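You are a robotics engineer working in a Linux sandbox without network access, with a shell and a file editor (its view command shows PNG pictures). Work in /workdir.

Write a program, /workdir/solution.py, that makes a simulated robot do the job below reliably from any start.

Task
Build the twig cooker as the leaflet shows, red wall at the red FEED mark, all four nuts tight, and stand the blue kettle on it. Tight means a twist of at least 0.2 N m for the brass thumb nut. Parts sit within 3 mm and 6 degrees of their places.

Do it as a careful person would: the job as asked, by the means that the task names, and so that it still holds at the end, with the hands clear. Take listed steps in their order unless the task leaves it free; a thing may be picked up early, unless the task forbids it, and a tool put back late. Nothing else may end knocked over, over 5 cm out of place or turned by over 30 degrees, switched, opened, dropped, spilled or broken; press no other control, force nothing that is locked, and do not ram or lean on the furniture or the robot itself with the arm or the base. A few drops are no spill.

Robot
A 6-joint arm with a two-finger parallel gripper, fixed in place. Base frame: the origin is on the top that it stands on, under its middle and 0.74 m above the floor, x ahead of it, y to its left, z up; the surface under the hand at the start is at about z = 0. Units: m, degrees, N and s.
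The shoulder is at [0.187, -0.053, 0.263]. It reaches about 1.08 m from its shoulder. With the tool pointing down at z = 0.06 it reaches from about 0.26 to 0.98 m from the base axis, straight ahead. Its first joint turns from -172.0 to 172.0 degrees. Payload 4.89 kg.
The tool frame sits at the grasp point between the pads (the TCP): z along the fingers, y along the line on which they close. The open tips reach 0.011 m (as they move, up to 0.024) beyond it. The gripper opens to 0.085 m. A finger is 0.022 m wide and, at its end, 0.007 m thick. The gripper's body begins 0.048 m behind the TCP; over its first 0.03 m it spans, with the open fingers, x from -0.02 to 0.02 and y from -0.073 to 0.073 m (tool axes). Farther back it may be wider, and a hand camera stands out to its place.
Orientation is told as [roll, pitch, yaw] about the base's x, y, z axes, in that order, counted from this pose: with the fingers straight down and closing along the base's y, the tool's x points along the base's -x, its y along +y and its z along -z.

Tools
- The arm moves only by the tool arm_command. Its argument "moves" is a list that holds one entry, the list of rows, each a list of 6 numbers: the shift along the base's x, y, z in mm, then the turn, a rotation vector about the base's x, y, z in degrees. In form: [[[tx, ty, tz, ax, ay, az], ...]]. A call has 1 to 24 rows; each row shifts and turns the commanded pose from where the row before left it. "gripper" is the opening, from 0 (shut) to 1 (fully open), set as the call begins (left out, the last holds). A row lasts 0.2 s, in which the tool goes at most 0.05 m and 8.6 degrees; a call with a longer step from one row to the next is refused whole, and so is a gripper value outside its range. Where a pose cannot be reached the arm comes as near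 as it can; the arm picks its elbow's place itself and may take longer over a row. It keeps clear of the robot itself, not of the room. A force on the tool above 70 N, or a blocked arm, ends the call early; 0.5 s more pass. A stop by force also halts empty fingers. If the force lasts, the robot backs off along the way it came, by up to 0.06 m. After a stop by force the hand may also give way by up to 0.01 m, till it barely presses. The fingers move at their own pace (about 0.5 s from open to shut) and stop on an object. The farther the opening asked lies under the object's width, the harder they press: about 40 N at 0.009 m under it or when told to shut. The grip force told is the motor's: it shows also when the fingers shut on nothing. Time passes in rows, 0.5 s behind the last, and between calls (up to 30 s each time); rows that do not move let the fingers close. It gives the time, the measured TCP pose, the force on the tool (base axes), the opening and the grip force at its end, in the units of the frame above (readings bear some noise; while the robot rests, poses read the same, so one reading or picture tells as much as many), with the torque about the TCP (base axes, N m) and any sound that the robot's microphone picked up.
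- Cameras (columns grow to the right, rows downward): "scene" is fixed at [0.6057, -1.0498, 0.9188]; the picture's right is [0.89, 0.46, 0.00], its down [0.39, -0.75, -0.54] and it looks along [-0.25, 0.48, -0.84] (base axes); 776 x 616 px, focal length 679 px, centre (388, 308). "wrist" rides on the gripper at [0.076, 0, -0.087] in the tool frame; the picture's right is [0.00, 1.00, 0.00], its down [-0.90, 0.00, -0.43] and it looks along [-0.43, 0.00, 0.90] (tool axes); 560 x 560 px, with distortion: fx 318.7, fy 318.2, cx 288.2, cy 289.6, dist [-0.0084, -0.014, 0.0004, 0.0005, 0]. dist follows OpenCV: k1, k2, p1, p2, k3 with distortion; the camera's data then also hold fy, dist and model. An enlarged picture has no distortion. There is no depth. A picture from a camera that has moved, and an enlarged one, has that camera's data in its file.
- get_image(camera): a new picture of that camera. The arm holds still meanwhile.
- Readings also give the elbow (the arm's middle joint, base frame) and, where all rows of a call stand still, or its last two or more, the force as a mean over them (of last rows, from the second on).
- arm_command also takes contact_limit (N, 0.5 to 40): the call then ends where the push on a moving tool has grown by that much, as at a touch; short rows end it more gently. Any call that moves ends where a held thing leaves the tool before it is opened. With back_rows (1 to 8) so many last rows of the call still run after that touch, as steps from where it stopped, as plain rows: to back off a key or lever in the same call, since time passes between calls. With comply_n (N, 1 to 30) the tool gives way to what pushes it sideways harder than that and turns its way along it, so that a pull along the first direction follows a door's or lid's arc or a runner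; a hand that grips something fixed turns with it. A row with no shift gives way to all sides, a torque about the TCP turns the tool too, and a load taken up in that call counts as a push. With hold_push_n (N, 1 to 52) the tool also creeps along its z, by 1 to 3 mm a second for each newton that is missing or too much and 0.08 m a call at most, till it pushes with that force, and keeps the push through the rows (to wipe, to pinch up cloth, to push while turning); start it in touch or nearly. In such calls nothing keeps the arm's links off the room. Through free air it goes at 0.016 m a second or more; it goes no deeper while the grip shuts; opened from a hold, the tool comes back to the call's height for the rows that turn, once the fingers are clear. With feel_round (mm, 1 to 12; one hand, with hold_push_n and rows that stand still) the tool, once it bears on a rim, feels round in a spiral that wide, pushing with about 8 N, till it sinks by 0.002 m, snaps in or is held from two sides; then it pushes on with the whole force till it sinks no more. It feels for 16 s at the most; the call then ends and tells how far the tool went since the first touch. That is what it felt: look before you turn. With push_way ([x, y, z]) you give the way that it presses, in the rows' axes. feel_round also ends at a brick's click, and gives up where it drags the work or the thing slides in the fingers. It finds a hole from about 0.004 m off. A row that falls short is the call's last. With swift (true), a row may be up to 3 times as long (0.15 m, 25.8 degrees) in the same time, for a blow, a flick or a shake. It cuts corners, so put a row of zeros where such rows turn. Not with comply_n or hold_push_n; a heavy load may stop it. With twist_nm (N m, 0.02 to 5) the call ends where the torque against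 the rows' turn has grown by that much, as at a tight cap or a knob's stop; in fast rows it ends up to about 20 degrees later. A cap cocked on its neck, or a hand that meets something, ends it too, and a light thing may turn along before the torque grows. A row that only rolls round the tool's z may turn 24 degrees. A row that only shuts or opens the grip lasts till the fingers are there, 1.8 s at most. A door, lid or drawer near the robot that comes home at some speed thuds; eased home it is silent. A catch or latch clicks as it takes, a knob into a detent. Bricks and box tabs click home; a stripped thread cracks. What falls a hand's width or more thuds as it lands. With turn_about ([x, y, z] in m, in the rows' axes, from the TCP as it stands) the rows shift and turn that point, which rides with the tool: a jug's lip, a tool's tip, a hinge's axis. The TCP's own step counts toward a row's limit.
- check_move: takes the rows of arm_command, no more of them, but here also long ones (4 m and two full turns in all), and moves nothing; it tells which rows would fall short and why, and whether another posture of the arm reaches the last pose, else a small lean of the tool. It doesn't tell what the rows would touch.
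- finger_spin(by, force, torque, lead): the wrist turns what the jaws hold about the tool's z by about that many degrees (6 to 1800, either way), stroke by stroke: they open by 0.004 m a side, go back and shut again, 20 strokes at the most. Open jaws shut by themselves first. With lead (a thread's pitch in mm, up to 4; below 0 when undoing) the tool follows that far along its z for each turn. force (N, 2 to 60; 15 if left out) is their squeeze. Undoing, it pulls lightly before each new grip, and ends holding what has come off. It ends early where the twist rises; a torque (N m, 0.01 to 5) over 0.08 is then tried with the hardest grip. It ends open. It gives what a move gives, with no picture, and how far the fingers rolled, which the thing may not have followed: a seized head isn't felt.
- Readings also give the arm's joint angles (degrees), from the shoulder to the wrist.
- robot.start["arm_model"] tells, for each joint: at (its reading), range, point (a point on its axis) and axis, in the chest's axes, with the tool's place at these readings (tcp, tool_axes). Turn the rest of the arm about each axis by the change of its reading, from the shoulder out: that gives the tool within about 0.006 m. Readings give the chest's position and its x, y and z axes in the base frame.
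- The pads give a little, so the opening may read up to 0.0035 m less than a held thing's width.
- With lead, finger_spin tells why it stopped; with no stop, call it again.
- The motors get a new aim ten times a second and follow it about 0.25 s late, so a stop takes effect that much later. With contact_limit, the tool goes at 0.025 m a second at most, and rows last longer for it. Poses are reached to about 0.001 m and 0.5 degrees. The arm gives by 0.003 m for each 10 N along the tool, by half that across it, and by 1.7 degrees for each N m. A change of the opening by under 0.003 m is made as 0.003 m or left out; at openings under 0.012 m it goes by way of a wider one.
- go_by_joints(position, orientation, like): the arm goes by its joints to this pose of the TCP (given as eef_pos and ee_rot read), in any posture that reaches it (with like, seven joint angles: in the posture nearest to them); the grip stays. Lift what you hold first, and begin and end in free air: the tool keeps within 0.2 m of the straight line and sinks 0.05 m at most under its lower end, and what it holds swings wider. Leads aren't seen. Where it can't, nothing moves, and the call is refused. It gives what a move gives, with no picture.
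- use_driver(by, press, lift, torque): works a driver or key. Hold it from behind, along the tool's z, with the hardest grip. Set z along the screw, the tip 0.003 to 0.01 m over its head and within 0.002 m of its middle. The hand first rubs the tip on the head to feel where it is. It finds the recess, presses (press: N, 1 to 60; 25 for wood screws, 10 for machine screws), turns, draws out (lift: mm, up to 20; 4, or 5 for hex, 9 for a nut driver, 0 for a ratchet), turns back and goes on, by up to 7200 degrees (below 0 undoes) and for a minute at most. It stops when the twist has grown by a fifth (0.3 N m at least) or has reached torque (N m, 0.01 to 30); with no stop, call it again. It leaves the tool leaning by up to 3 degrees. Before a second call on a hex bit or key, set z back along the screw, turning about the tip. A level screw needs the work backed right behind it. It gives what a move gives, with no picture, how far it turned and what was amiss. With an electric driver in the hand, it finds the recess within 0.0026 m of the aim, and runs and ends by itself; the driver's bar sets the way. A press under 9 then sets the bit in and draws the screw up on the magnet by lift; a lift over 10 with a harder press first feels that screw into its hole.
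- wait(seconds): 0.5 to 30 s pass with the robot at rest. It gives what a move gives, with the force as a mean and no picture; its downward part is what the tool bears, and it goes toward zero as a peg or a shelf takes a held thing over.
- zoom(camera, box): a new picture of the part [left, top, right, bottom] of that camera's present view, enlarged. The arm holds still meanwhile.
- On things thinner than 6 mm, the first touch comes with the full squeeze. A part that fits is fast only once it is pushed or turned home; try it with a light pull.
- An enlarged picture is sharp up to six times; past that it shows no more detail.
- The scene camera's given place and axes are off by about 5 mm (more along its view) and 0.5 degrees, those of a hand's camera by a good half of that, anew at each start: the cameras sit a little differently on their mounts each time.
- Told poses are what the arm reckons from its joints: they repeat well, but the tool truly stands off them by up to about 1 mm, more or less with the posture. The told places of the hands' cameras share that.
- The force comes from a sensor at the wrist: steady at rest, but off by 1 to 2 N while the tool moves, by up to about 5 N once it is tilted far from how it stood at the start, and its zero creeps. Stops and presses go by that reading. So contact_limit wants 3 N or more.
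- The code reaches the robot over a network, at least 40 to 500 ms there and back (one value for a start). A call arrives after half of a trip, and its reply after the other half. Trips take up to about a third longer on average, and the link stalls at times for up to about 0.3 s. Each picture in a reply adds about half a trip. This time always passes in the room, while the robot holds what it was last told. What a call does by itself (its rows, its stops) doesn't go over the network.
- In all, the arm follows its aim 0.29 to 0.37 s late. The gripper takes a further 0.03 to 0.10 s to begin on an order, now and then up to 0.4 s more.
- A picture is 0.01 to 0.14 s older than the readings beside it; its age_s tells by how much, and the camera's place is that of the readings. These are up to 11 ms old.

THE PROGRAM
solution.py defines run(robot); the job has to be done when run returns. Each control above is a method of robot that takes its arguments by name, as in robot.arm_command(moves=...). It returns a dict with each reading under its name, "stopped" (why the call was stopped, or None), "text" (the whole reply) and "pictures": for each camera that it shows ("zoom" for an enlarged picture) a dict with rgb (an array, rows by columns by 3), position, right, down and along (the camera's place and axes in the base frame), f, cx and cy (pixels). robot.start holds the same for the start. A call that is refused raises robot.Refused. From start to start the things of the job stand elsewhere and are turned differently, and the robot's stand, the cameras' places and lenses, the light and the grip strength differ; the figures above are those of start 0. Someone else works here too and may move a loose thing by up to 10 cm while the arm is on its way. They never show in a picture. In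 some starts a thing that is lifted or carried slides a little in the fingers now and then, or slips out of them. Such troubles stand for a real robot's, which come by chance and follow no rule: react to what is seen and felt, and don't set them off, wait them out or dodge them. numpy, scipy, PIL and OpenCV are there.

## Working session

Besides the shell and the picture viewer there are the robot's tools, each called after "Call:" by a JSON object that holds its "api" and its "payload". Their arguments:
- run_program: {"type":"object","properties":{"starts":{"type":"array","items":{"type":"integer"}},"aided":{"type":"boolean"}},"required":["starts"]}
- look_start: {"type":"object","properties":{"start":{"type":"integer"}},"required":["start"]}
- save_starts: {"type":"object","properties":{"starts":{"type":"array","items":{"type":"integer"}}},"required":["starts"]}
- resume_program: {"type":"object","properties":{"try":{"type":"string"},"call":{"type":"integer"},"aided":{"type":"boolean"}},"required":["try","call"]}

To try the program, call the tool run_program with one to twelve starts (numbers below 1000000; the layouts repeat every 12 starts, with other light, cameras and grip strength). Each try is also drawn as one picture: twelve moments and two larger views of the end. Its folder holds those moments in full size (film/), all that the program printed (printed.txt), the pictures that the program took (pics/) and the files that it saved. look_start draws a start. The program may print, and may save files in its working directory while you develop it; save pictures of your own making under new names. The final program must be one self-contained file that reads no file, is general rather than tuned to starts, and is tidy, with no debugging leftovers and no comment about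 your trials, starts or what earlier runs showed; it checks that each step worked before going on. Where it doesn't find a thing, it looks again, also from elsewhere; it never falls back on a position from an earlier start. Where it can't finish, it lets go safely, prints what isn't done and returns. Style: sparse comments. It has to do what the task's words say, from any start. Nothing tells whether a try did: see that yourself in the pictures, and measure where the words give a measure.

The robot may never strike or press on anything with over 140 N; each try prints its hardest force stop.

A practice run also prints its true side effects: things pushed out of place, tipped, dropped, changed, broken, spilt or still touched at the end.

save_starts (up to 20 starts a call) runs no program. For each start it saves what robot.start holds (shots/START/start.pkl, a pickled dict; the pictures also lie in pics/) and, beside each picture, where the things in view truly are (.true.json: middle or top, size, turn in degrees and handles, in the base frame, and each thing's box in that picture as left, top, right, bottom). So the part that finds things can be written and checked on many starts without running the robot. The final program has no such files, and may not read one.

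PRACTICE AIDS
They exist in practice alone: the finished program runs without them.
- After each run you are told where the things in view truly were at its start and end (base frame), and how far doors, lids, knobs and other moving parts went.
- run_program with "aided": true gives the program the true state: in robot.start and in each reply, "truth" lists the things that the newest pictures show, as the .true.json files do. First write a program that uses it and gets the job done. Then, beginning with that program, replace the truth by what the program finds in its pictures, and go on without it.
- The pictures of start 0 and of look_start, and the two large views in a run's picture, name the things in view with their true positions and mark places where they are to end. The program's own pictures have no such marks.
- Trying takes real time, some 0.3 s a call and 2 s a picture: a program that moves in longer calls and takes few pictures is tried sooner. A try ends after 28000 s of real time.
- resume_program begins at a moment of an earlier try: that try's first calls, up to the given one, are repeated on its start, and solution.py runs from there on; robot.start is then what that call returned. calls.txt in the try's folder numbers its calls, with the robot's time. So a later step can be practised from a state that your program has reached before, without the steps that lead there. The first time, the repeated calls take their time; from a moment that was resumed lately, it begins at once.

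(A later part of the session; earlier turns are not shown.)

```bash
cd /workdir && cat src/d_arm.py src/e_parts.py
```

```text
def posture(T):
    """First joint, distance from shoulder to wrist, and last joint for a tool pose."""
    wrist = T[:3, 3] - 0.242 * T[:3, 2] - (0.06, 0, 0.263)
    first = np.arctan2(wrist[1], wrist[0]) - np.arcsin(min(1, 0.134 / norm(wrist[:2])))
    side = np.array([-np.sin(first), np.cos(first), 0])
    out = np.cross(T[:3, 2], side)
    out /= norm(out)
    last = np.arctan2(T[:3, 1] @ out, -T[:3, 0] @ out)
    return np.degrees(first), norm(wrist - 0.1 * out - 0.134 * side), np.degrees(last)


def in_reach(T):
    _, stretch, last = posture(T)
    wrist = T[:3, 3] - 0.242 * T[:3, 2]
    return 0.17 < stretch < 0.808 and abs(last) < 160 and norm(wrist[:2] - (0.06, 0)) > 0.255


def to_polar(T):
    """Distance, bearing and height of the tool, its yaw counted the way that the last joint turns, and its lean."""
    axis = np.cross(-UP, T[:3, 2])
    lean = axis / (norm(axis) + 1e-12) * np.arccos(np.clip(-T[2, 2], -1, 1))
    yaw = yaw_of(inv(nudge(np.r_[0, 0, 0, lean])) @ T)
    first, _, last = posture(T)
    yaw += 360 * round((first - last - yaw) / 360)
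    return np.r_[norm(T[:2, 3]), np.arctan2(T[1, 3], T[0, 3]), T[2, 3], yaw, apply(pose(yaw=-yaw), lean)]


def from_polar(c):
    return pose(c[0] * np.cos(c[1]), c[0] * np.sin(c[1]), c[2], c[3]) @ nudge(np.r_[0, 0, 0, c[4:]]) @ DOWN


class Arm:
    def __init__(self, robot):
        self.robot, self.mount = robot, np.eye(4)
        self.note(robot.start)

    def note(self, reply):
        roll, pitch, yaw = reply['ee_rot']
        self.at = pose(*reply['eef_pos'], yaw, pitch, roll) @ DOWN
        self.force, self.width = np.array(reply['wrist_force']), reply['grip_width']
        self.reply = reply
        return reply.get('stopped')

    def send(self, rows, **options):
        for i in range(0, len(rows), 24):
            stopped = self.note(self.robot.arm_command(moves=[np.array(rows[i:i + 24], float).tolist()], **options))
            log('send', len(rows[i:i + 24]), options, self.at[:3, 3], 'F', self.force, 'M', self.reply['torque'], 'w', self.width, 'stop', stopped)  # DEV
            if stopped:
                return stopped
        return None

    def rows_to(self, T, pace):
        a, b = to_polar(self.at), to_polar(T)
        d = b - a
        way, turn = norm([d[0], d[1] * max(a[0], b[0]), d[2]]), abs(d[3]) + np.degrees(norm(d[4:]))
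        n = int(max(way / pace, turn / 7.5)) + 1
        steps = np.r_[0.5, np.ones(n), 0.5] if n > 2 else np.ones(n)
        path = [self.at] + [from_polar(a + d * t) for t in np.cumsum(steps) / steps.sum()]
        return [np.r_[(B - A)[:3, 3] * 1000, turn_between(A, B)] for A, B in zip(path, path[1:])]

    def can_go(self, T):
        rows = np.array(self.rows_to(T, 0.04))
        rows = [part.sum(0).tolist() for part in np.array_split(rows, min(len(rows), 24))]
        return 'fall short' not in self.robot.check_move(moves=[rows])['text']

    def go(self, T, pace=0.035, **options):
        for _ in range(4):
            stopped = self.send(self.rows_to(T, pace), **options)
            if stopped:
                break
            if norm(self.at[:3, 3] - T[:3, 3]) < 0.005 and norm(turn_between(self.at, T)) < 2:
                return
        raise Trouble(f'the arm did not get to {T[:3, 3].round(3)}: {stopped}')

    def travel(self, T, height, **options):
        """Up to height, across and down."""
        start, end = (moved(A, UP * max(0, height - A[2, 3])) for A in (self.at, T))
        if start[2, 3] > self.at[2, 3] + 0.003:
            self.go(start)
        self.go(end, **options)
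        if end[2, 3] > T[2, 3] + 0.001:
            self.go(T)

    def shift(self, way, step, **options):
        n = int(np.ceil(norm(way) / step - 1e-6)) or 1
        return self.send([np.r_[np.array(way) * 1000 / n, 0, 0, 0]] * n, **options)

    def line_up(self, T, point, within):
        """Brings a point that rides with the tool to its place, from above, so that the joints' play is taken up."""
        for tries in range(8):
            off, turn = apply(T, point) - apply(self.at, point), turn_between(self.at, T)
            if tries and norm(off[:2]) < within and norm(turn) < 0.35 and abs(off[2]) < 0.002:
                break
            turn *= norm(turn) > 0.2
            off -= np.cross(np.radians(turn), self.at[:3, :3] @ point)
            gain = 1 if tries < 2 else 0.7
            self.send([np.r_[off * gain * 1000 + UP * 6, turn * gain]] + [(0, 0, -2, 0, 0, 0)] * 3)
        log('lined up', tries, off * 1000, turn)  # DEV

    def grip(self, width):
        self.send([np.zeros(6)] * 2, gripper=float(np.clip(width / 0.085, 0, 1)))

    def look(self, points=None):
        """A picture from the hand, enlarged round the points."""
        box = [0, 0, 560, 560]
        if points is not None:
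            q = apply(inv(self.at @ CAMERA), points)
            uv = np.clip(q[:, :2] / np.maximum(q[:, 2:], 0.01) * 319 + 289, 0, 560)
            half = np.clip(np.ptp(uv, axis=0).max() / 2 + 14, 60, 280)
            middle = np.clip((uv.min(0) + uv.max(0)) / 2, half, 560 - half)
            box = [int(v) for v in np.r_[middle - half, middle + half]]
        if box[2] - box[0] > 500:
            picture = self.robot.get_image(camera='wrist')['pictures']['wrist']
        else:
            picture = self.robot.zoom(camera='wrist', box=box)['pictures']['zoom']
        keep(picture, self)  # DEV
        return View(picture, self.mount).past(self.at, hand_boxes(self.width)[:-2])

    def sight(self, point, distance, last=None, tip=0):
        """The handiest tool pose from which the camera sees the point from that far, the last joint near last."""
        last = posture(self.at)[2] if last is None else last
        bearing, options = np.degrees(np.arctan2(point[1], point[0] - 0.06)), []
        for lean in (0, 15, -15, 30, -30, 45):
            for turn in range(-150, 151, 15):
                T = pose(*point, bearing, -lean) @ pose(yaw=-15 - turn, pitch=-tip) @ DOWN
                T = T @ pose(pitch=-14) @ pose(z=-distance) @ pose(pitch=14) @ pose(*-CAMERA[:3, 3])
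                if in_reach(T):
                    options.append((abs(lean) / 15 + abs(posture(T)[2] - last) / 50, T))
        return min(options, key=lambda option: option[0])[1] if options else None


@dataclass(eq=False)
class Part:
    name: str
    count: int
    edges: object       # outline where it waits
    held: object        # outline in the fingers and in its place
    rest: float         # height of its underside where it waits
    period: float       # turn that leaves it looking the same
    boxes: np.ndarray
    width: float        # between the pads
    grasps: list

    def points(self, T):
        return apply(T, filled(self.boxes))


def grasps(spots, z, depth, leans=(0, 10, -10, 20, -20), rolls=(0,)):
    """Tool poses in a part's frame with the point (x, y, z) that deep between the pads; spots hold x, y and yaw."""
    return [pose(x, y, z, yaw, 0, roll) @ pose(pitch=-lean) @ DOWN @ pose(z=depth - 0.024)
            for x, y, yaw in spots for lean in leans for roll in rolls]


def across(step, x=0.0):
    return [(x, 0, yaw) for yaw in range(0, 360, step)]


def along_rim(radius, bearings):
    return [(radius * np.cos(np.radians(a)), radius * np.sin(np.radians(a)), a + side) for a in bearings for side in (90, -90)]


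POST = Part('post', 4, post_edges, held_post_edges, 0.012, 90, block(0.01, 0.01, 0, 0.1), 0.02,
            grasps(across(90), 0.085, 0.016, (0, 8, -8, 16, -16, 22, 28, 34, 40)))
PAN = Part('ash pan', 1, pan_edges, pan_edges, 0, 10, block(0.055, 0.055, 0, 0.024), 0.003,
           grasps(along_rim(0.056, range(0, 360, 15)), 0.016, 0.009, (0, 12, -12)))
GRATE = Part('grate', 1, grate_edges, grate_edges, 0, 180, np.r_[block(0.055, 0.055, 0, 0.009), block(0.014, 0.014, 0.009, 0.027)],
             0.028, grasps(across(15), 0.02, 0.007))
WALL = Part('vented wall', 3, wall_edges, wall_edges, 0.01, 180, block(0.058, 0.001, 0, 0.099), 0.002,
            grasps(across(180), 0.085, 0.014))
FEED_WALL = Part('feed wall', 1, feed_wall_edges, feed_wall_edges, 0.01, 180, WALL.boxes, 0.002, WALL.grasps)
PLATE = Part('top plate', 1, plate_edges, plate_edges, 0, 90, np.r_[block(0.078, 0.078, 0, 0.003), block(0.044, 0.044, 0.003, 0.019)],
             0.004, grasps(along_rim(0.0438, range(45, 360, 90)), 0.012, 0.007, (0, 10, -10)))
NUT = Part('nut', 4, nut_edges, nut_edges, 0, 10, block(0.012, 0.012, 0, 0.018), 0.025, grasps(across(15), 0.012, 0.007, (0,)))
LOW_BAR = Part('bar with its notch up', 1, bar_edges, bar_edges, 0.01, 180, block(0.06, 0.0015, 0, 0.024), 0.003,
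               grasps(across(180), 0.018, 0.006, (0, 10, -10)))
TOP_BAR = Part('bar with its notch down', 1, bar_edges, bar_edges, 0.01, 180, LOW_BAR.boxes, 0.003,
               grasps([(-0.021, 0, 180), (0.021, 0, 0)], 0.018, 0.006, (0, 10, -10)))
KETTLE = Part('kettle', 1, kettle_edges, kettle_edges, 0, 360,
              np.r_[block(0.05, 0.05, 0, 0.06), block(0.045, 0.007, 0.06, 0.119), block(0.012, 0.007, 0.03, 0.062, 0.062)],
              0.014, grasps(across(180), 0.112, 0.016, (0, 10, -10, 20, -20, 30, -30), (0, 12, -12, 24, -24)))
PARTS = [POST, PAN, GRATE, FEED_WALL, WALL, PLATE, NUT, LOW_BAR, TOP_BAR, KETTLE]

HEARTH_BOXES = np.vstack([block(0.088, 0.099, 0, FLOOR, y=-0.011)] + [block(0.003, 0.003, FLOOR, ROD_TOP, x, y) for x, y in RODS])
STAND = block(0.05, 0.215, 0.068, 0.102, 0.102)
```

```bash
cd /workdir && cat src/e_z_job.py src/dev.py dev/main.py mk.py dev/lg.py dev/ov.py
```

```text
ON_TABLE = (0.005, 0.005, 0.0005, 0.01, 0.01, 3)


class Job:
    def __init__(self, robot):
        self.robot, self.arm = robot, Arm(robot)
        self.hearth = None
        self.loose, self.built = [], []  # parts with their poses: in the base frame, and in the hearth's
        self.part = self.hold = None     # what the fingers hold, and its pose in the tool frame

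    # Finding things

    def find_hearth(self):
        arm = self.arm
        scene = View(self.robot.start['pictures']['scene'])
        H = search([scene], base_edges, np.eye(4), (1, 1), 360, 1)[0][0]
        side, views = np.sign(posture(arm.at)[2]) or 1, []
        for last, distance, tip in ((0, 0.42, 0), (100, 0.3, 0), (100, 0.27, 20), (0, 0.25, 0), (-100, 0.27, 20), (-100, 0.33, -15)):
            arm.travel(arm.sight(H[:3, 3] + UP * 0.04, distance, last * side, tip), 0 if views else 0.38)
            views.append(arm.look(apply(H, filled(HEARTH_BOXES * 1.2, 1))))
            if len(views) == 1:
                H = search(views, base_edges, H, (0.1, 0.1), 360, 1)[0][0]
        self.hearth, share, arm.mount = fit(views, hearth_edges, H, (0.01, 0.01, 0.001, 0.05, 0.05, 3), 0.008, np.eye(4))
        tag('hearth', self.hearth, share, show(arm.mount))  # DEV

    def spot(self, views, part, area, half, period, count):
        """The best places of a part in these pictures, each with how well it fits there."""
        area, found = pose(*area[:2, 3], part.rest, yaw_of(area)), []
        for T, score in search(views, part.edges, area, half, period, count + 3):
            T, share = fit(views, part.edges, T, ON_TABLE, 0.006)
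            found.append((share + score / 2, share, T))
        kept = []
        for _, share, T in sorted(found, key=lambda f: -f[0]):
            log('spot', part.name, show(T), round(share, 2), round(_, 2))  # DEV
            if share > 0.65 and all(apart(T, other) > 0.022 for other in kept):
                kept.append(T)
        return kept[:count]

    def survey(self):
        arm, views = self.arm, []
        for x in (0.38, 0.15, -0.15, -0.38):
            arm.travel(arm.sight(apply(self.hearth, (x, -0.07, 0)), 0.47), 0.3)
            views.append(arm.look())
        for part in (POST, PAN, GRATE, PLATE, NUT, KETTLE, FEED_WALL):
            self.loose += [(part, T) for T in self.spot(views, part, self.hearth, (0.6, 0.45), part.period, part.count)]
        rack = self.loose[-1][1]
        self.loose += [(WALL, T) for T in self.spot(views, WALL, rack, (0.008, 0.3), 8, 3)]
        bars = sorted(self.spot(views, LOW_BAR, rack, (0.008, 0.3), 8, 2), key=lambda T: apart(T, rack))
        self.loose += [(TOP_BAR, bars[0]), (LOW_BAR, bars[1])]

    def has(self, part):
        return any(p is part for p, _ in self.built)

    def refit_hearth(self, view):
        if self.has(WALL):
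            view = view.past(self.hearth, block(0.078, 0.078, FLOOR + 0.001, POST_TOP + 0.003))
        if self.part:
            view = view.past(self.arm.at @ self.hold, self.part.boxes)
        H, share = fit([view], base_edges if self.has(NUT) else hearth_edges, self.hearth, (0.001, 0.001, 0.0002, 0.01, 0.01, 0.2), 0.003)
        tag('hearth', H, share, show(inv(self.hearth) @ H))  # DEV
        return H, share

    def refit_hold(self, view):
        part, hold = self.part, self.hold

        def in_tool(eye):
            return turned(part.held(apply(inv(hold), eye)), hold)

        T, share = fit([view], in_tool, self.arm.at, (0.002, 0.0005, 0.002, 1, 2, 0.3))
        tag(part.held.__name__, T @ hold, share, 'in hand ' + show(inv(self.arm.at) @ T))  # DEV
        return inv(self.arm.at) @ T @ hold, share

    # Taking and carrying

    def cooker(self):
        return np.vstack([apply(self.hearth, filled(HEARTH_BOXES))] + [p.points(self.hearth @ T) for p, T in self.built])

    def plan(self, part, P, places):
        """The grasp, and the one of the equal places, that the arm reaches with most room and least lean."""
        cooker, opening = self.cooker(), part.width + 0.016
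        around = np.vstack([cooker, filled(STAND)] + [p.points(T) for p, T in self.loose if T is not P])
        options = []
        for G in part.grasps:
            take = P @ G
            if not (in_reach(take) and in_reach(moved(take, UP * 0.14))):
                continue
            cost = (1 + G[2, 2]) * 60 + max(0, 0.012 - clearance(take, opening, around)) * 2000 + abs(posture(take)[2]) / 200
            for place in places:
                put = self.hearth @ place @ G
                if in_reach(put) and in_reach(moved(put, UP * 0.14)):
                    behind = max(0, -put[:3, 2] @ self.hearth[:3, 1] - 0.3)
                    tight = max(0, 0.008 - clearance(put, opening, cooker)) * 2000
                    options.append((cost + tight + behind * 30 + abs(posture(put)[2]) / (50 if part is NUT else 200), G, place))
        if not options:
            raise Trouble(f'the {part.name} is out of reach')
        cost, G, place = min(options, key=lambda option: option[0])
        log('plan', part.name, round(cost, 2), show(G), show(place), posture(P @ G), posture(self.hearth @ place @ G), clearance(P @ G, opening, around), clearance(self.hearth @ place @ G, opening, cooker))  # DEV
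        return G, place

    def safe_height(self, T):
        """The height of the tool, turned like T, at which hand and load pass over everything."""
        points = filled(hand_boxes(self.arm.width), 1)
        if self.part:
            points = np.vstack([points, self.part.points(self.hold)])
        return (0.17 if self.has(LOW_BAR) else 0.155) - min((points @ A[2, :3]).min() for A in (T, self.arm.at))

    def take(self, part, places):
        arm = self.arm
        i = min((i for i, (p, _) in enumerate(self.loose) if p is part), key=lambda i: norm(self.loose[i][1][:2, 3]))
        P = self.loose[i][1]
        G, place = self.plan(part, P, places)
        height = self.safe_height(P @ G)
        arm.travel(moved(P @ G, UP * (height - (P @ G)[2, 3])), height, gripper=(part.width + 0.016) / 0.085)
        P, share = fit([arm.look(part.points(P))], part.edges, P, ON_TABLE, 0.006)
        tag(part.edges.__name__, P, share)  # DEV
        arm.go(moved(P @ G, UP * 0.035))
        if arm.shift((P @ G - arm.at)[:3, 3], 0.005, contact_limit=6):
            raise Trouble(f'the fingers met something on the way to the {part.name}')
        P, share = fit([arm.look(part.points(P))], part.edges, P, (0.002, 0.002, 0.0005, 0.01, 0.01, 1), 0.003)
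        tag(part.edges.__name__, P, share)  # DEV
        arm.grip(0)
        del self.loose[i]
        self.part, self.hold = part, inv(G)
        log('hold vs nominal', show(inv(arm.at) @ P @ G))  # DEV
        points = part.points(P)
        under = points[abs(points[:, 1]) < STAND[0, 1, 1] + 0.01, 0].min(initial=1) - STAND[0, 1, 0] - 0.012
        if under < 0:
            arm.shift(UP * 0.004, 0.002)
            arm.shift((-under, 0, 0), 0.005)
        arm.shift(UP * 0.03, 0.005)
        self.refit_hold(arm.look(part.points(arm.at @ self.hold)))  # DEV
        return place

    # Placing

    def tool_for(self, place, above):
        return moved(self.hearth @ place @ inv(self.hold), UP * above)

    def above(self, place):
        return (self.arm.at @ self.hold - self.hearth @ place)[2, 3]

    def aim(self, place, entry, within):
        arm, part = self.arm, self.part
        T = self.tool_for(place, entry + 0.02)
        arm.travel(T, self.safe_height(T))
        view = arm.look()
        self.refit_hearth(view)
        hold, share = self.refit_hold(arm.look(np.vstack([part.points(arm.at @ self.hold), part.points(moved(arm.at @ self.hold, -UP * 0.025))])))
        if part is POST:
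            self.hold = hold
        arm.line_up(self.tool_for(place, entry + 0.005), self.hold[:3, 3], within)
        self.refit_hold(arm.look(part.points(arm.at @ self.hold)))  # DEV

    def lower(self, place, entry):
        arm = self.arm
        stopped = arm.shift(-UP * (0.005 + min(entry, 0.008)), 0.0008, contact_limit=4)
        log('bottom', show(inv(self.hearth) @ arm.at @ self.hold))  # DEV
        if stopped and self.above(place) > max(entry - 0.004, 0.003):
            arm.send([np.zeros(6)] * 3, hold_push_n=6, feel_round=3, push_way=[0, 0, -1])
            log('bottom', show(inv(self.hearth) @ arm.at @ self.hold))  # DEV
        if self.above(place) > 0.008:
            arm.shift(-UP * (self.above(place) - 0.004), 0.004, contact_limit=8)
        arm.shift(-UP * (self.above(place) + 0.012), 0.001, contact_limit=6)
        log('bottom', show(inv(self.hearth) @ arm.at @ self.hold))  # DEV

    def let_go(self, place):
        arm, part = self.arm, self.part
        arm.grip(part.width + 0.016)
        self.part = None
        arm.go(moved(arm.at, UP * max(0.06, self.safe_height(arm.at) - arm.at[2, 3])))
        T, share = fit([arm.look(part.points(self.hearth @ place))], part.edges, self.hearth @ place, (0.002, 0.002, 0.002, 0.01, 0.01, 3))
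        tag(part.edges.__name__, T, share, 'placed ' + show(inv(self.hearth) @ T))  # DEV
        self.built.append((part, place))

    def install(self, part, x, y, z, yaw, entry, within):
        place = self.take(part, [pose(x, y, z, yaw + turn) for turn in np.arange(0, 360, max(part.period, 30))])
        self.aim(place, entry, within)
        if part is NUT:
            self.screw(place)
        else:
            self.lower(place, entry)
        self.let_go(place)

    def screw(self, place):
        arm = self.arm
        arm.shift(-UP * 0.02, 0.0008, contact_limit=4)
        log('bottom', show(inv(self.hearth) @ arm.at @ self.hold))  # DEV
        for _ in range(5):
            arm.note(self.robot.finger_spin(by=1080, lead=1, torque=0.35))
            log('bottom', show(inv(self.hearth) @ arm.at @ self.hold), arm.reply['stopped'], arm.width, arm.force)  # DEV
            arm.look(NUT.points(self.hearth @ place))  # DEV
            if 'twist' in arm.reply['text']:
                break


STEPS = ([(POST, x, y, FLOOR, 0, ROD_TOP - FLOOR, 0.0003) for x, y in RODS]
         + [(PAN, 0, 0, FLOOR, 0, 0, 0.0005), (GRATE, 0, 0, FLOOR + 0.018, 0, 0.007, 0.0004)]
         + [(WALL, x, y, FLOOR, yaw, 0.1, 0.0003) for x, y, yaw in ((0, ROD, 0), (-ROD, 0, 90), (ROD, 0, 90))]
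         + [(FEED_WALL, 0, -ROD, FLOOR, 0, 0.1, 0.0003), (PLATE, 0, 0, POST_TOP, 0, ROD_TOP - POST_TOP, 0.0003)]
         + [(NUT, x, y, PLATE_TOP, 0, ROD_TOP - PLATE_TOP, 0.0003) for x, y in RODS]
         + [(LOW_BAR, 0, 0, 0.123, 0, 0.008, 0.0003), (TOP_BAR, 0, 0, 0.123, 90, 0.024, 0.0003), (KETTLE, 0, 0, 0.147, 0, 0, 0.0005)])


import pickle, os, base64
np.set_printoptions(precision=4, suppress=True, linewidth=200, legacy='1.25')
SHOTS = []
CALLS = [0, 0.0]
LOG = []


def log(*a):
    LOG.append(f'[{CALLS[0]} {CALLS[1]:.0f}s] ' + ' '.join(str(x) for x in a))


def show(T):
    return f'({T[0,3]*1000:.2f} {T[1,3]*1000:.2f} {T[2,3]*1000:.2f} | ' + ' '.join(f'{v:.2f}' for v in Rotation.from_matrix(T[:3, :3]).as_euler('xyz', degrees=True)) + ')'


def keep(picture, arm):
    d = {k: v for k, v in picture.items() if k != 'rgb'}
    SHOTS.append(dict(picture=d, mount=arm.mount, tool=arm.at, width=arm.width, call=CALLS[0], fits=[], jpg=cv2.imencode('.jpg', picture['rgb'], [cv2.IMWRITE_JPEG_QUALITY, 96, cv2.IMWRITE_JPEG_SAMPLING_FACTOR, 0x111111])[1]))


def tag(name, T, share=None, note=''):
    log('fit', name, show(T), share if share is None else round(share, 2), 'shot', len(SHOTS) - 1, note)
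    if SHOTS:
        SHOTS[-1]['fits'].append((name, T, share))


class Counted:
    def __init__(self, robot):
        self._r = robot
        self.start, self.Refused = robot.start, robot.Refused

    def __getattr__(self, name):
        def call(**k):
            CALLS[0] += 1
            r = getattr(self._r, name)(**k)
            CALLS[1] = r.get('time_s', CALLS[1])
            extra = [l for l in r['text'].split('\n') if l.split(':')[0] not in KNOWN]
            if extra and name not in ('zoom', 'get_image', 'check_move'):
                log('   >>', name, ' | '.join(extra)[:600])
            return r
        return call


KNOWN = {'time_s', 'eef_pos', 'ee_rot', 'wrist_force', 'torque', 'grip_width', 'gripper_force', 'joint angles', 'elbow', 'chest position', 'chest axes', "joints allow a turn about the tool's z of"}
STATES = {}


def checkpoint(job, k):
    log('CHECKPOINT', k)
    STATES[k] = pickle.dumps(dict(call=CALLS[0], mount=job.arm.mount, hearth=job.hearth, loose=[(p.name, T) for p, T in job.loose], built=[(p.name, T) for p, T in job.built]))


def dump():
    pickle.dump(SHOTS, open('shots.pkl', 'wb'))
    pickle.dump(STATES, open('states.pkl', 'wb'))
    open('log.txt', 'w').write('\n'.join(LOG) + '\n')


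def run(robot):
    import traceback
    robot = Counted(robot)
    try:
        job = Job(robot)
        first = 0
        if RESUME:
            first, s = RESUME[0], pickle.loads(base64.b64decode(RESUME[1]))
            by = {p.name: p for p in PARTS}
            CALLS[0], job.arm.mount, job.hearth = s['call'], s['mount'], s['hearth']
            job.loose, job.built = ([(by[n], T) for n, T in s[k]] for k in ('loose', 'built'))
        else:
            job.find_hearth()
            job.survey()
        for k in range(first, LAST):
            checkpoint(job, k)
            job.install(*STEPS[k])
        checkpoint(job, LAST)
    except Exception:
        log(traceback.format_exc())
        print(traceback.format_exc()[-300:])
    finally:
        dump()
"""mk.py LAST [RUN K]: development build"""
import sys,glob,pickle,base64
src=''.join(open(f).read() for f in ['src/a_geo.py','src/dev.py','src/b_models.py','src/c_vision.py','src/c_search.py','src/d_arm.py']+sorted(glob.glob('src/e_*.py')))
open('dev/cur.py','w').write(src)
if len(sys.argv)>1:
    res=None
    if len(sys.argv)>2:
        run=glob.glob(f'runs/{sys.argv[2]}*')[0]; k=int(sys.argv[3]); b=pickle.load(open(run+'/states.pkl','rb'))[k]
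        res=(k,base64.b64encode(b).decode()); print(run,'call',pickle.loads(b)['call'])
    open('solution.py','w').write(src+f'RESUME, LAST = {res!r}, {sys.argv[1]}\n'+open('dev/main.py').read())
"""lg.py RUN step[-step] [-s]: compact log of steps"""
import sys,re,glob
run=(glob.glob(f'/workdir/runs/{sys.argv[1]}') or glob.glob(f'/workdir/runs/{sys.argv[1]}*'))[0]
a,*b=sys.argv[2].split(':'); a=int(a); b=int(b[0]) if b else a
k=-1
for l in open(run+'/log.txt'):
    m=re.search(r'CHECKPOINT (\d+)',l)
    if m: k=int(m.group(1))
    if not a<=k<=b: continue
    if 'mean force' in l and len(l)<75: continue
    if ('] send' in l and '-s' not in sys.argv and 'stop None' in l) or '>> arm_command stopped' in l or ('] spot' in l and '-p' not in sys.argv): continue
    l=re.sub(r'(\d+\.\d\d\d\d)\d+',r'\1',l.rstrip())
    if '] fit' in l and ('in hand' in l or 'placed' in l or 'hearth' in l): l=re.sub(r'\([^)]*\) ','',l,count=1)
    if '] send' in l and '-s' not in sys.argv: l=re.sub(r' w [\d.]+ stop.*',' STOP',l) if 'force on the tool changed' in l else l
    print(l[:int(sys.argv[-1]) if sys.argv[-1].isdigit() and len(sys.argv)>3 else 200])
import sys,glob,pickle,importlib.util,numpy as np,cv2
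def lib(path='/workdir/dev/cur.py'):
    sp=importlib.util.spec_from_file_location('s',path); m=importlib.util.module_from_spec(sp); sys.modules['s']=m; sp.loader.exec_module(m); return m
def folder(run):
    return (glob.glob(f'/workdir/runs/{run}') or glob.glob(f'/workdir/runs/{run}*'))[0]
def shots(run):
    run=folder(run)
    D=pickle.load(open(run+'/shots.pkl','rb'))
    if 'jpg' not in D[0]:
        for d,f in zip(D,[f for f in sorted(glob.glob(run+'/pics/*.png')) if not f.split('/')[-1].startswith('000')]): d['file']=f
    return D
def view(S,d,mount=None):
    rgb=cv2.imdecode(d['jpg'],1) if 'jpg' in d else cv2.imread(d['file'])[...,::-1].copy()
    return S.View(dict(d['picture'],rgb=rgb),d['mount'] if mount is None else mount).past(d['tool'],S.hand_boxes(d['width'])[:-2])
def draw(S,v,fits,gain=1.3,sc=1,text=''):
    im=cv2.resize(np.clip(v.rgb*gain,0,255).astype(np.uint8),None,fx=sc,fy=sc,interpolation=cv2.INTER_CUBIC)
    for model,T in fits:
        E=v.outline(model,T)
        if not len(E): continue
        E=S.turned(E,T)
        for a,b in zip(v.project(E[:,:3]-E[:,3:6]*.2),v.project(E[:,:3]+E[:,3:6]*.2)):
            cv2.line(im,tuple(map(int,(a+.5)*sc*16-8)),tuple(map(int,(b+.5)*sc*16-8)),(0,255,0),1,cv2.LINE_AA,4)
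    cv2.putText(im,text,(4,16),0,.5,(255,255,0),1,cv2.LINE_AA)
    return im[...,::-1]
def sheet(ims,out='/workdir/v/a.png',cols=3):
    h=max(i.shape[0] for i in ims); w=max(i.shape[1] for i in ims)
    ims=[np.pad(i,((0,h-i.shape[0]),(0,w-i.shape[1]),(0,0))) for i in ims]
    cols=min(cols,len(ims))
    while len(ims)%cols: ims.append(ims[0]*0)
    cv2.imwrite(out,np.vstack([np.hstack(ims[i:i+cols]) for i in range(0,len(ims),cols)]))
if __name__=='__main__':
    S=lib(); ims=[]; args=[a for a in sys.argv[1:] if a!='-n']; n=sum(a.isdigit() and not a.startswith('0') or a=='0' for a in args[1:])
    for k in args:
        if '_' in k or (len(k)==3 and k[0]=='0'): D=shots(k); continue
        d=D[int(k)]; v=view(S,d)
        f=[(getattr(S,m if m.endswith('_edges') else m+'_edges'),T) for m,T,_ in d['fits'] if hasattr(S,m+'_edges') or hasattr(S,m)]
        ims.append(draw(S,v,[] if '-n' in sys.argv else f,text=k+' '+' '.join(f'{m} {s if s is None else round(s,2)}' for m,_,s in d['fits']),sc=1 if n<=6 else .75))
    sheet(ims,cols=3 if len(ims)<=6 else 4)
```

```bash
cd /workdir && ls runs; python dev/lg.py 010 13:17 260
```

```text
002_start0
003_start10
004_start0
005_start0
006_start0
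007_start0
008_start0
008_start1
008_start10
008_start11
008_start2
008_start3
008_start4
008_start5
008_start6
008_start7
008_start8
008_start9
009_start12
009_start15
009_start6
010_start15
[348 1087s] CHECKPOINT 13
[348 1087s] plan nut 2.92 (0.00 0.00 29.00 | 180.00 0.00 135.00) (65.00 -65.00 114.50 | 0.00 0.00 0.00) (-10.5421, 0.5409, -7.0598) (-2.6570, 0.4879, -4.1757) 0.0168 0.0066
[350 1090s] fit nut_edges (714.69 14.44 0.34 | -0.00 0.00 41.52) 0.86 shot 22
[353 1095s] fit nut_edges (715.44 14.36 -0.32 | 0.00 0.00 41.52) 0.83 shot 23
[354 1097s] hold vs nominal (-0.45 -0.11 0.72 | -0.30 0.10 -0.02)
[356 1099s] fit nut_edges 0.75 shot 24 in hand (-0.52 -0.38 0.47 | 0.35 0.16 0.00)
[360 1105s] fit hearth 0.0 shot 25 (0.00 0.00 -0.00 | 0.00 0.00 0.00)
[361 1105s] fit nut_edges 0.82 shot 26 in hand (-0.26 -0.58 0.50 | 0.40 -0.28 -0.00)
[369 1119s] lined up 7 [ 0.0964  0.1279 -0.4384] [ 0.2898  0.3334 -0.1806]
[370 1119s] fit nut_edges 0.62 shot 27 in hand (-0.17 -0.58 0.77 | 0.41 -0.19 -0.00)
[371 1124s] send 24 {'contact_limit': 4} [0.6376 0.1076 0.1507] F [-0.7  0.2  0.1] M [0.04, -0.03, 0.0] STOP
[371 1124s] bottom (65.21 -64.68 120.74 | 0.27 -0.02 0.18)
[372 1187s]    >> finger_spin mean force: [-0.08, 0.42, -0.1] | fingers rolled: 1060.0 | strokes: 7
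[372 1187s] bottom (65.57 -64.37 118.04 | 0.66 0.65 -159.61) None 0.0381 [-0.1  0.4 -0.1]
[374 1249s]    >> finger_spin mean force: [-0.49, 0.32, 0.16] | fingers rolled: 900.0 | strokes: 6
[374 1249s] bottom (65.14 -64.26 115.05 | 1.15 0.58 -159.62) None 0.0381 [-0.6  0.4  0.3]
[376 1312s]    >> finger_spin mean force: [-0.67, 0.03, 0.22] | fingers rolled: 469.0 | strokes: 7
[376 1312s] bottom (65.35 -64.37 111.84 | 0.23 -0.80 -88.22) None 0.0385 [-0.9  0.   0.2]
[378 1384s]    >> finger_spin mean force: [0.06, 0.23, 0.02] | fingers rolled: 970.0 | strokes: 6
[378 1384s] bottom (65.04 -64.24 109.34 | 0.52 -0.49 -155.82) None 0.0364 [0.  0.  0.2]
[380 1422s]    >> finger_spin mean force: [-0.26, 0.16, -0.03] | fingers rolled: 258.0 | strokes: 4 | stopped: the twist at the wrist rose to the torque asked for
[380 1422s] bottom (65.17 -64.39 109.24 | -0.55 -0.73 -78.41) the twist at the wrist rose to the torque asked for 0.0367 [-0.3 -0.1 -0.1]
[384 1425s] fit nut_edges 0.92 shot 33 placed (63.69 -64.61 113.16 | 0.00 0.00 0.00)
[384 1425s] CHECKPOINT 14
[384 1425s] plan nut 3.4 (0.00 0.00 29.00 | 180.00 0.00 150.00) (-65.00 -65.00 114.50 | 0.00 0.00 -60.00) (6.7543, 0.5886, -4.7638) (-14.3975, 0.3897, 29.0837) 0.0301 0.0066
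[386 1430s] fit nut_edges (728.36 214.44 -0.05 | 0.00 0.00 41.52) 0.89 shot 34
[389 1435s] fit nut_edges (728.84 214.52 -0.20 | 0.00 0.00 41.52) 0.69 shot 35
[390 1436s] hold vs nominal (-0.75 0.49 -0.09 | 0.40 0.00 -0.12)
[392 1439s] fit nut_edges 0.64 shot 36 in hand (-1.03 -0.27 -0.09 | 0.28 -0.43 -0.00)
[396 1445s] fit hearth 1.0 shot 37 (-0.63 -0.00 0.00 | 0.00 -0.00 0.08)
[397 1445s] fit nut_edges 0.94 shot 38 in hand (-1.53 -0.61 -0.42 | 0.39 -0.07 -0.00)
[399 1449s] lined up 2 [0.0914 0.0337 0.1025] [ 0.0671  0.0978 -0.1813]
[400 1449s] fit nut_edges 0.85 shot 39 in hand (-1.59 -0.94 -0.09 | 0.46 -0.01 -0.00)
[401 1453s] send 24 {'contact_limit': 4} [0.5478 0.0133 0.1562] F [-0.8  0.7  0.3] M [0.07, -0.03, 0.01] STOP
[401 1453s] bottom (-65.01 -64.60 126.20 | -0.04 -0.11 -59.82)
[402 1516s]    >> finger_spin mean force: [-0.3, 0.03, 0.29] | fingers rolled: 1020.0 | strokes: 7
[402 1516s] bottom (-64.75 -64.68 123.50 | 0.25 -0.58 179.78) None 0.0371 [-0.2  0.1  0.1]
[404 1578s]    >> finger_spin mean force: [-0.11, 0.2, 0.06] | fingers rolled: 900.0 | strokes: 6
[404 1578s] bottom (-64.83 -64.21 120.00 | -0.26 -0.05 179.78) None 0.0381 [-0.2  0.4  0.1]
[406 1648s]    >> finger_spin mean force: [-0.41, -0.08, 0.34] | fingers rolled: 662.0 | strokes: 7
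[406 1648s] bottom (-65.01 -64.14 118.10 | 0.37 0.45 -3.92) None 0.0374 [-0.5 -0.1  0.3]
[408 1709s]    >> finger_spin mean force: [-0.22, -0.06, 0.16] | fingers rolled: 780.0 | strokes: 8
[408 1709s] bottom (-65.03 -63.96 115.70 | -0.03 -0.07 175.38) None 0.0374 [-0.4  0.  -0.1]
[410 1777s]    >> finger_spin mean force: [-0.19, 0.08, -0.06] | fingers rolled: 698.0 | strokes: 6
[410 1777s] bottom (-65.63 -63.61 111.60 | 0.22 0.33 -102.62) None 0.0371 [-0.3  0.2 -0.1]
[414 1780s] fit nut_edges 0.92 shot 45 placed (-67.20 -63.98 113.27 | 0.00 -0.00 -60.00)
[414 1780s] CHECKPOINT 15
[414 1780s] plan bar with its notch up 8.01 (0.00 0.00 36.00 | 180.00 0.00 180.00) (0.00 0.00 123.00 | 0.00 0.00 0.00) (-37.3268, 0.3260, -74.1078) (-3.4567, 0.4033, -49.9754) 0.0183 0.0043
[416 1785s] fit bar_edges (478.86 -150.84 10.30 | -0.00 0.00 36.73) 1.0 shot 46
[419 1790s] fit bar_edges (479.53 -150.56 10.44 | -0.00 0.00 36.86) 1.0 shot 47
[420 1792s] hold vs nominal (-0.57 -0.12 -0.05 | -0.00 -0.10 0.04)
[422 1794s] fit bar_edges 0.9 shot 48 in hand (-0.32 -0.37 0.42 | 0.31 -0.40 -0.16)
[426 1800s] fit hearth 1.0 shot 49 (-1.33 0.00 0.00 | -0.00 -0.00 -0.15)
[427 1800s] fit bar_edges 0.9 shot 50 in hand (-1.09 -0.36 -0.31 | 0.30 0.37 0.04)
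[435 1814s] lined up 7 [-0.1886  0.4917  0.2012] [-0.1391 -0.1201 -0.0813]
[436 1814s] fit bar_edges 1.0 shot 51 in hand (0.03 0.01 -0.80 | -0.00 0.49 0.00)
[437 1818s] send 17 {'contact_limit': 4} [0.5457 0.1044 0.167 ] F [-0.3  0.2  1. ] M [0.01, 0.03, 0.0] STOP
[437 1818s] bottom (-0.42 -0.21 130.00 | 0.18 0.08 0.08)
[438 1822s]    >> arm_command mean force: [-1.37, 1.28, 4.04] | the tool went since the first touch: [-0.0011, 0.0006, -0.0077] | stopped in row 3: it sank and bears again, or is held from two sides; the commanded pose is now the measured one
[438 1822s] send 3 {'hold_push_n': 6, 'feel_round': 3, 'push_way': [0, 0, -1]} [0.5448 0.1052 0.1592] F [-1.   0.1  0.7] M [0.1, -0.04, 0.01] w 0.0028 stop stopped in row 3: it sank and bears again, or is held from two sides; the commanded pose is now the meas
[438 1822s] bottom (-0.33 1.18 122.20 | 0.48 -0.12 -0.42)
[439 1824s] send 12 {'contact_limit': 6} [0.5448 0.1052 0.1592] F [-0.7  0.2  1.1] M [0.04, -0.07, 0.01] STOP
[439 1824s] bottom (-0.33 1.18 122.20 | 0.48 -0.12 -0.42)
[442 1827s] fit bar_edges 1.0 shot 52 placed (-0.07 1.22 122.24 | -0.00 0.00 -0.41)
[442 1827s] CHECKPOINT 16
[442 1827s] plan bar with its notch down 7.92 (21.00 0.00 36.00 | 180.00 0.00 180.00) (0.00 0.00 123.00 | 0.00 0.00 -90.00) (-32.3334, 0.2968, -69.1614) (-5.0263, 0.4151, 38.4549) 0.0625 0.0043
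[444 1830s] fit bar_edges (449.27 -110.68 10.22 | -0.00 0.00 36.84) 1.0 shot 53
[447 1835s] fit bar_edges (449.29 -110.47 10.34 | -0.00 0.00 36.77) 1.0 shot 54
[448 1836s] hold vs nominal (-0.30 -0.11 -0.24 | -0.20 -0.20 0.14)
[450 1838s] fit bar_edges 0.9 shot 55 in hand (-0.51 0.00 -0.77 | -0.00 0.47 -0.08)
[454 1846s] fit hearth 0.0 shot 56 (0.00 0.00 -0.00 | 0.00 0.00 0.00)
[455 1846s] fit bar_edges 0.91 shot 57 in hand (-1.01 -1.06 -1.07 | 0.90 0.50 0.22)
[463 1860s] lined up 7 [-0.1508 -0.6589  0.4952] [-0.2081 -0.1925  0.0187]
[464 1860s] fit bar_edges 0.88 shot 58 in hand (-1.09 -0.91 -1.23 | 0.77 0.42 0.22)
[465 1864s] bottom (-0.13 -0.02 138.61 | 0.02 0.28 -90.02)
[466 1866s] send 3 {'contact_limit': 8} [0.5612 0.0901 0.1699] F [-0.3 -0.1 -0.4] M [0.03, -0.01, 0.01] STOP
[467 1867s] send 22 {'contact_limit': 6} [0.5614 0.0901 0.1694] F [0.2 0.2 0.8] M [0.01, 0.07, 0.02] STOP
[467 1867s] bottom (0.10 -0.44 132.47 | 0.12 0.18 -89.92)
[470 1870s] fit bar_edges 0.93 shot 59 placed (-1.35 -3.41 121.45 | 0.00 0.00 -90.08)
[470 1870s] CHECKPOINT 17
[470 1870s] plan kettle 0.8 (0.00 0.00 120.00 | 180.00 0.00 180.00) (0.00 0.00 147.00 | 0.00 0.00 0.00) (26.3100, 0.7251, -109.3827) (-3.4560, 0.4521, -49.9747) 1.0 0.0969
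[473 1878s] fit kettle_edges (734.26 483.33 0.80 | 0.00 -0.00 134.92) 0.66 shot 60
[476 1881s] fit kettle_edges (734.14 483.79 1.55 | 0.00 -0.00 134.97) 0.62 shot 61
[477 1883s] hold vs nominal (-0.53 0.12 -0.45 | -0.10 -0.30 -0.07)
[479 1885s] fit kettle_edges 0.68 shot 62 in hand (4.08 0.97 -1.09 | 0.03 -2.23 -0.26)
[483 1893s] fit hearth 0.82 shot 63 (-1.27 1.06 -0.01 | 0.00 -0.00 -0.17)
[484 1893s] fit kettle_edges 0.73 shot 64 in hand (0.57 -0.70 -1.31 | -0.44 0.66 0.02)
[487 1899s] lined up 3 [-0.1423 -0.2737 -0.1998] [ 0.0631  0.2392 -0.1811]
[488 1899s] fit kettle_edges 0.71 shot 65 in hand (0.34 0.37 -1.63 | -1.55 0.84 -0.03)
[489 1901s] bottom (0.09 0.16 148.20 | -0.22 -0.12 0.18)
[490 1903s] send 14 {'contact_limit': 6} [0.5451 0.1053 0.269 ] F [-0.6  0.1 -1.5] M [-0.01, -0.03, 0.01] STOP
[490 1903s] bottom (0.09 0.51 148.00 | -0.12 -0.12 0.18)
[493 1906s] fit kettle_edges 0.77 shot 66 placed (-1.41 2.23 147.92 | -0.00 0.00 -0.15)
```

```bash
cd /workdir && ls runs/010_start15 runs/010_start15/film; cat runs/010_start15/printed.txt | head; python dev/ov.py 010 49 51 52 56 58 59
```

```text
runs/010_start15:
calls.txt
film
film.png
log.txt
pics
printed.txt
shots.pkl
solution.py
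states.pkl

runs/010_start15/film:
00_0s.png
01_39s.png
02_84s.png
03_128s.png
04_186s.png
05_266s.png
06_414s.png
07_654s.png
08_1011s.png
09_1312s.png
10_1648s.png
11_1906s.png
```

View /workdir/v/a.png

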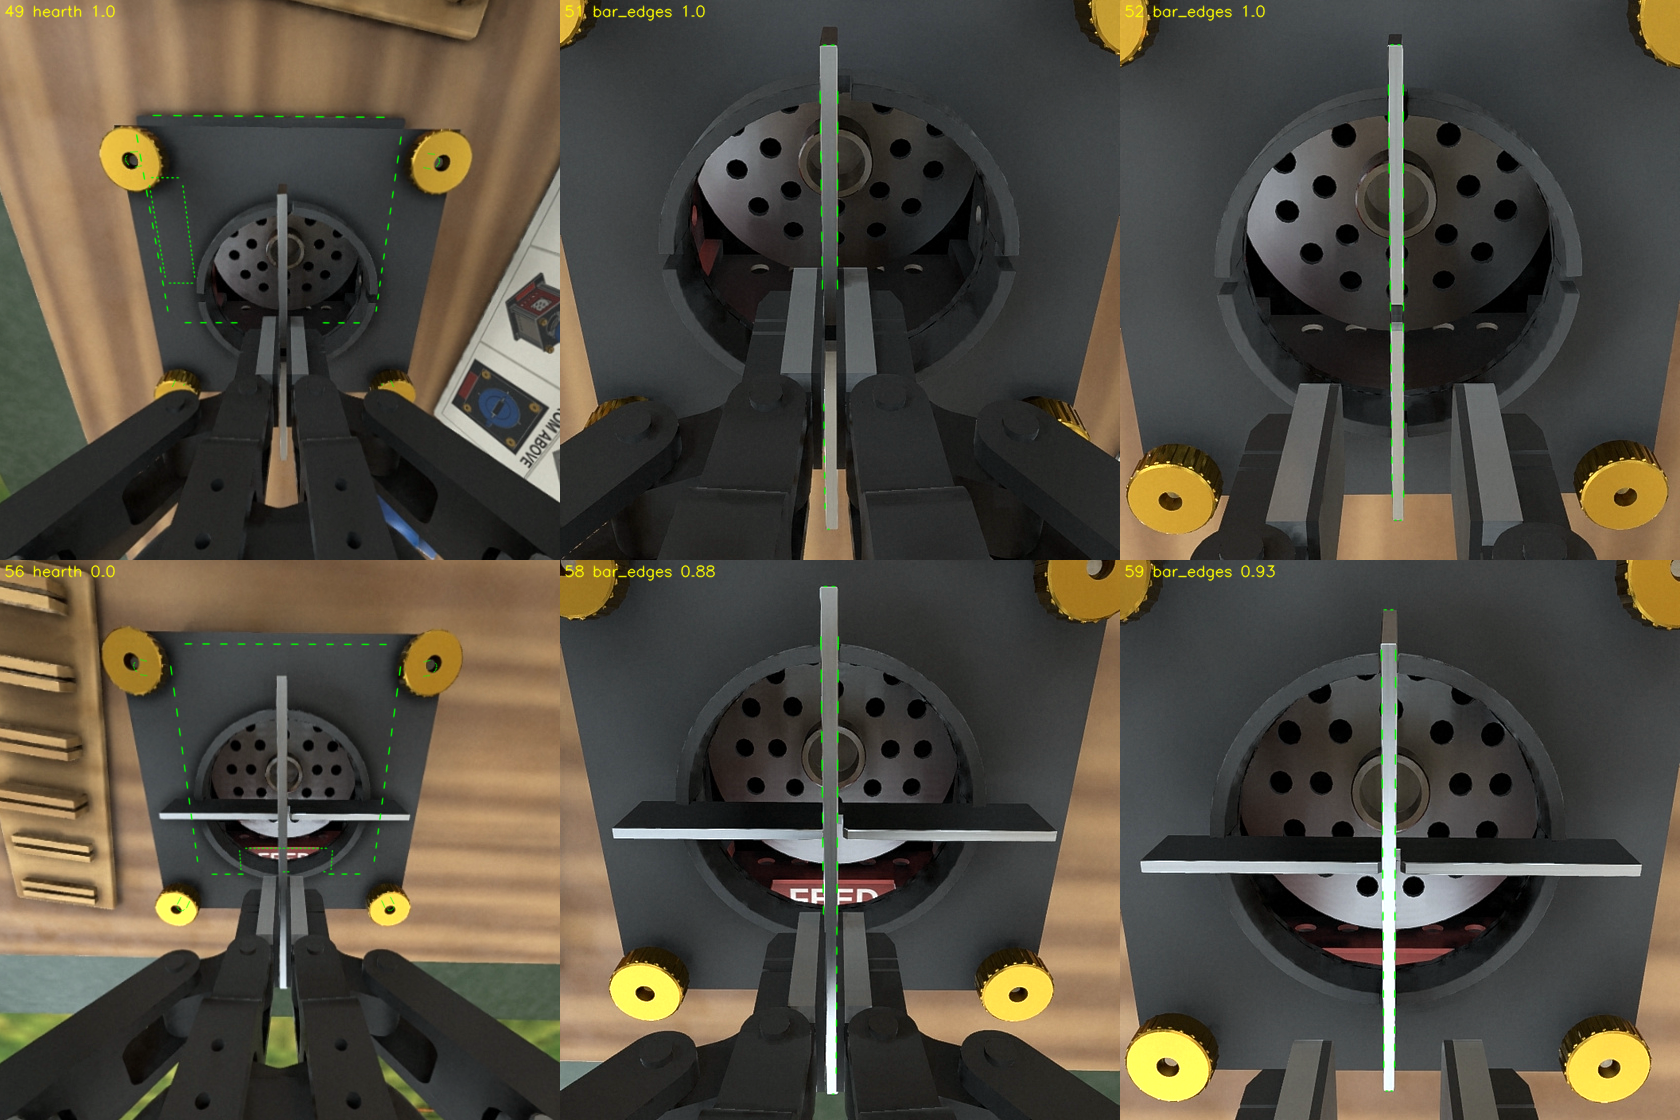

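```bash
cd /workdir && python dev/ov.py 010 27 28 29 30 31 32 39 40 41 42 43 44 -n; python dev/lg.py 010 11:12 200 | grep -E "bottom|finger_spin"; tail -3 runs/010_start15/calls.txt | cut -c1-300
```

```text
[305 530s] bottom (-64.50 65.27 119.46 | 0.07 0.02 29.88)
[306 593s]    >> finger_spin mean force: [-0.23, 0.4, -0.01] | fingers rolled: 1060.0 | strokes: 7
[306 593s] bottom (-64.72 65.26 117.56 | 0.69 0.59 -130.01) None 0.0364 [-0.4  0.3  0.1]
[308 654s]    >> finger_spin mean force: [0.06, 0.3, 0.07] | fingers rolled: 900.0 | strokes: 6
[308 654s] bottom (-64.54 65.07 113.36 | 0.75 -0.01 -130.42) None 0.0371 [-0.1  0.4  0.1]
[310 703s]    >> finger_spin mean force: [-0.19, 0.02, 0.06] | fingers rolled: 444.0 | strokes: 5 | stopped: it turns too hard, or the strokes slip, at about 0.31 N m
[310 703s] bottom (-64.68 64.95 111.26 | 0.04 -0.53 -59.72) it turns too hard, or the strokes slip, at about 0.31 N m 0.0364 [-0.6  0.   0. ]
[312 774s]    >> finger_spin mean force: [-0.08, -0.25, 0.27] | fingers rolled: 677.0 | strokes: 7
[312 774s] bottom (-64.54 65.28 109.16 | -0.59 -0.18 -16.82) None 0.0367 [ 0.  -0.2  0. ]
[314 842s]    >> finger_spin mean force: [-0.53, -0.12, -0.07] | fingers rolled: 830.0 | strokes: 8
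[314 842s] bottom (-63.64 66.14 109.06 | -0.26 -0.49 -125.32) None 0.0371 [-0.6 -0.2 -0.2]
[339 886s] bottom (64.78 65.06 121.00 | -0.08 -0.02 -90.12)
[340 950s]    >> finger_spin mean force: [-0.16, 0.37, 0.03] | fingers rolled: 1080.0 | strokes: 7
[340 950s] bottom (65.62 65.17 118.50 | 0.38 0.02 89.38) None 0.0374 [-0.1  0.3  0.1]
[342 1011s]    >> finger_spin mean force: [-0.16, -0.03, 0.13] | fingers rolled: 910.0 | strokes: 6
[342 1011s] bottom (65.29 65.42 114.40 | -0.42 -0.39 79.48) None 0.0371 [-0.3 -0.1  0.2]
[344 1084s]    >> finger_spin mean force: [-0.17, -0.18, 0.17] | fingers rolled: 546.0 | strokes: 8 | stopped: the twist at the wrist rose to the torque asked for
[344 1084s] bottom (65.24 65.72 110.80 | 0.03 0.10 -132.02) the twist at the wrist rose to the torque asked for 0.0374 [-0.2  0.1  0.3]
491 1904.5 s arm_command
492 1905.8 s arm_command
493 1906.0 s zoom
```

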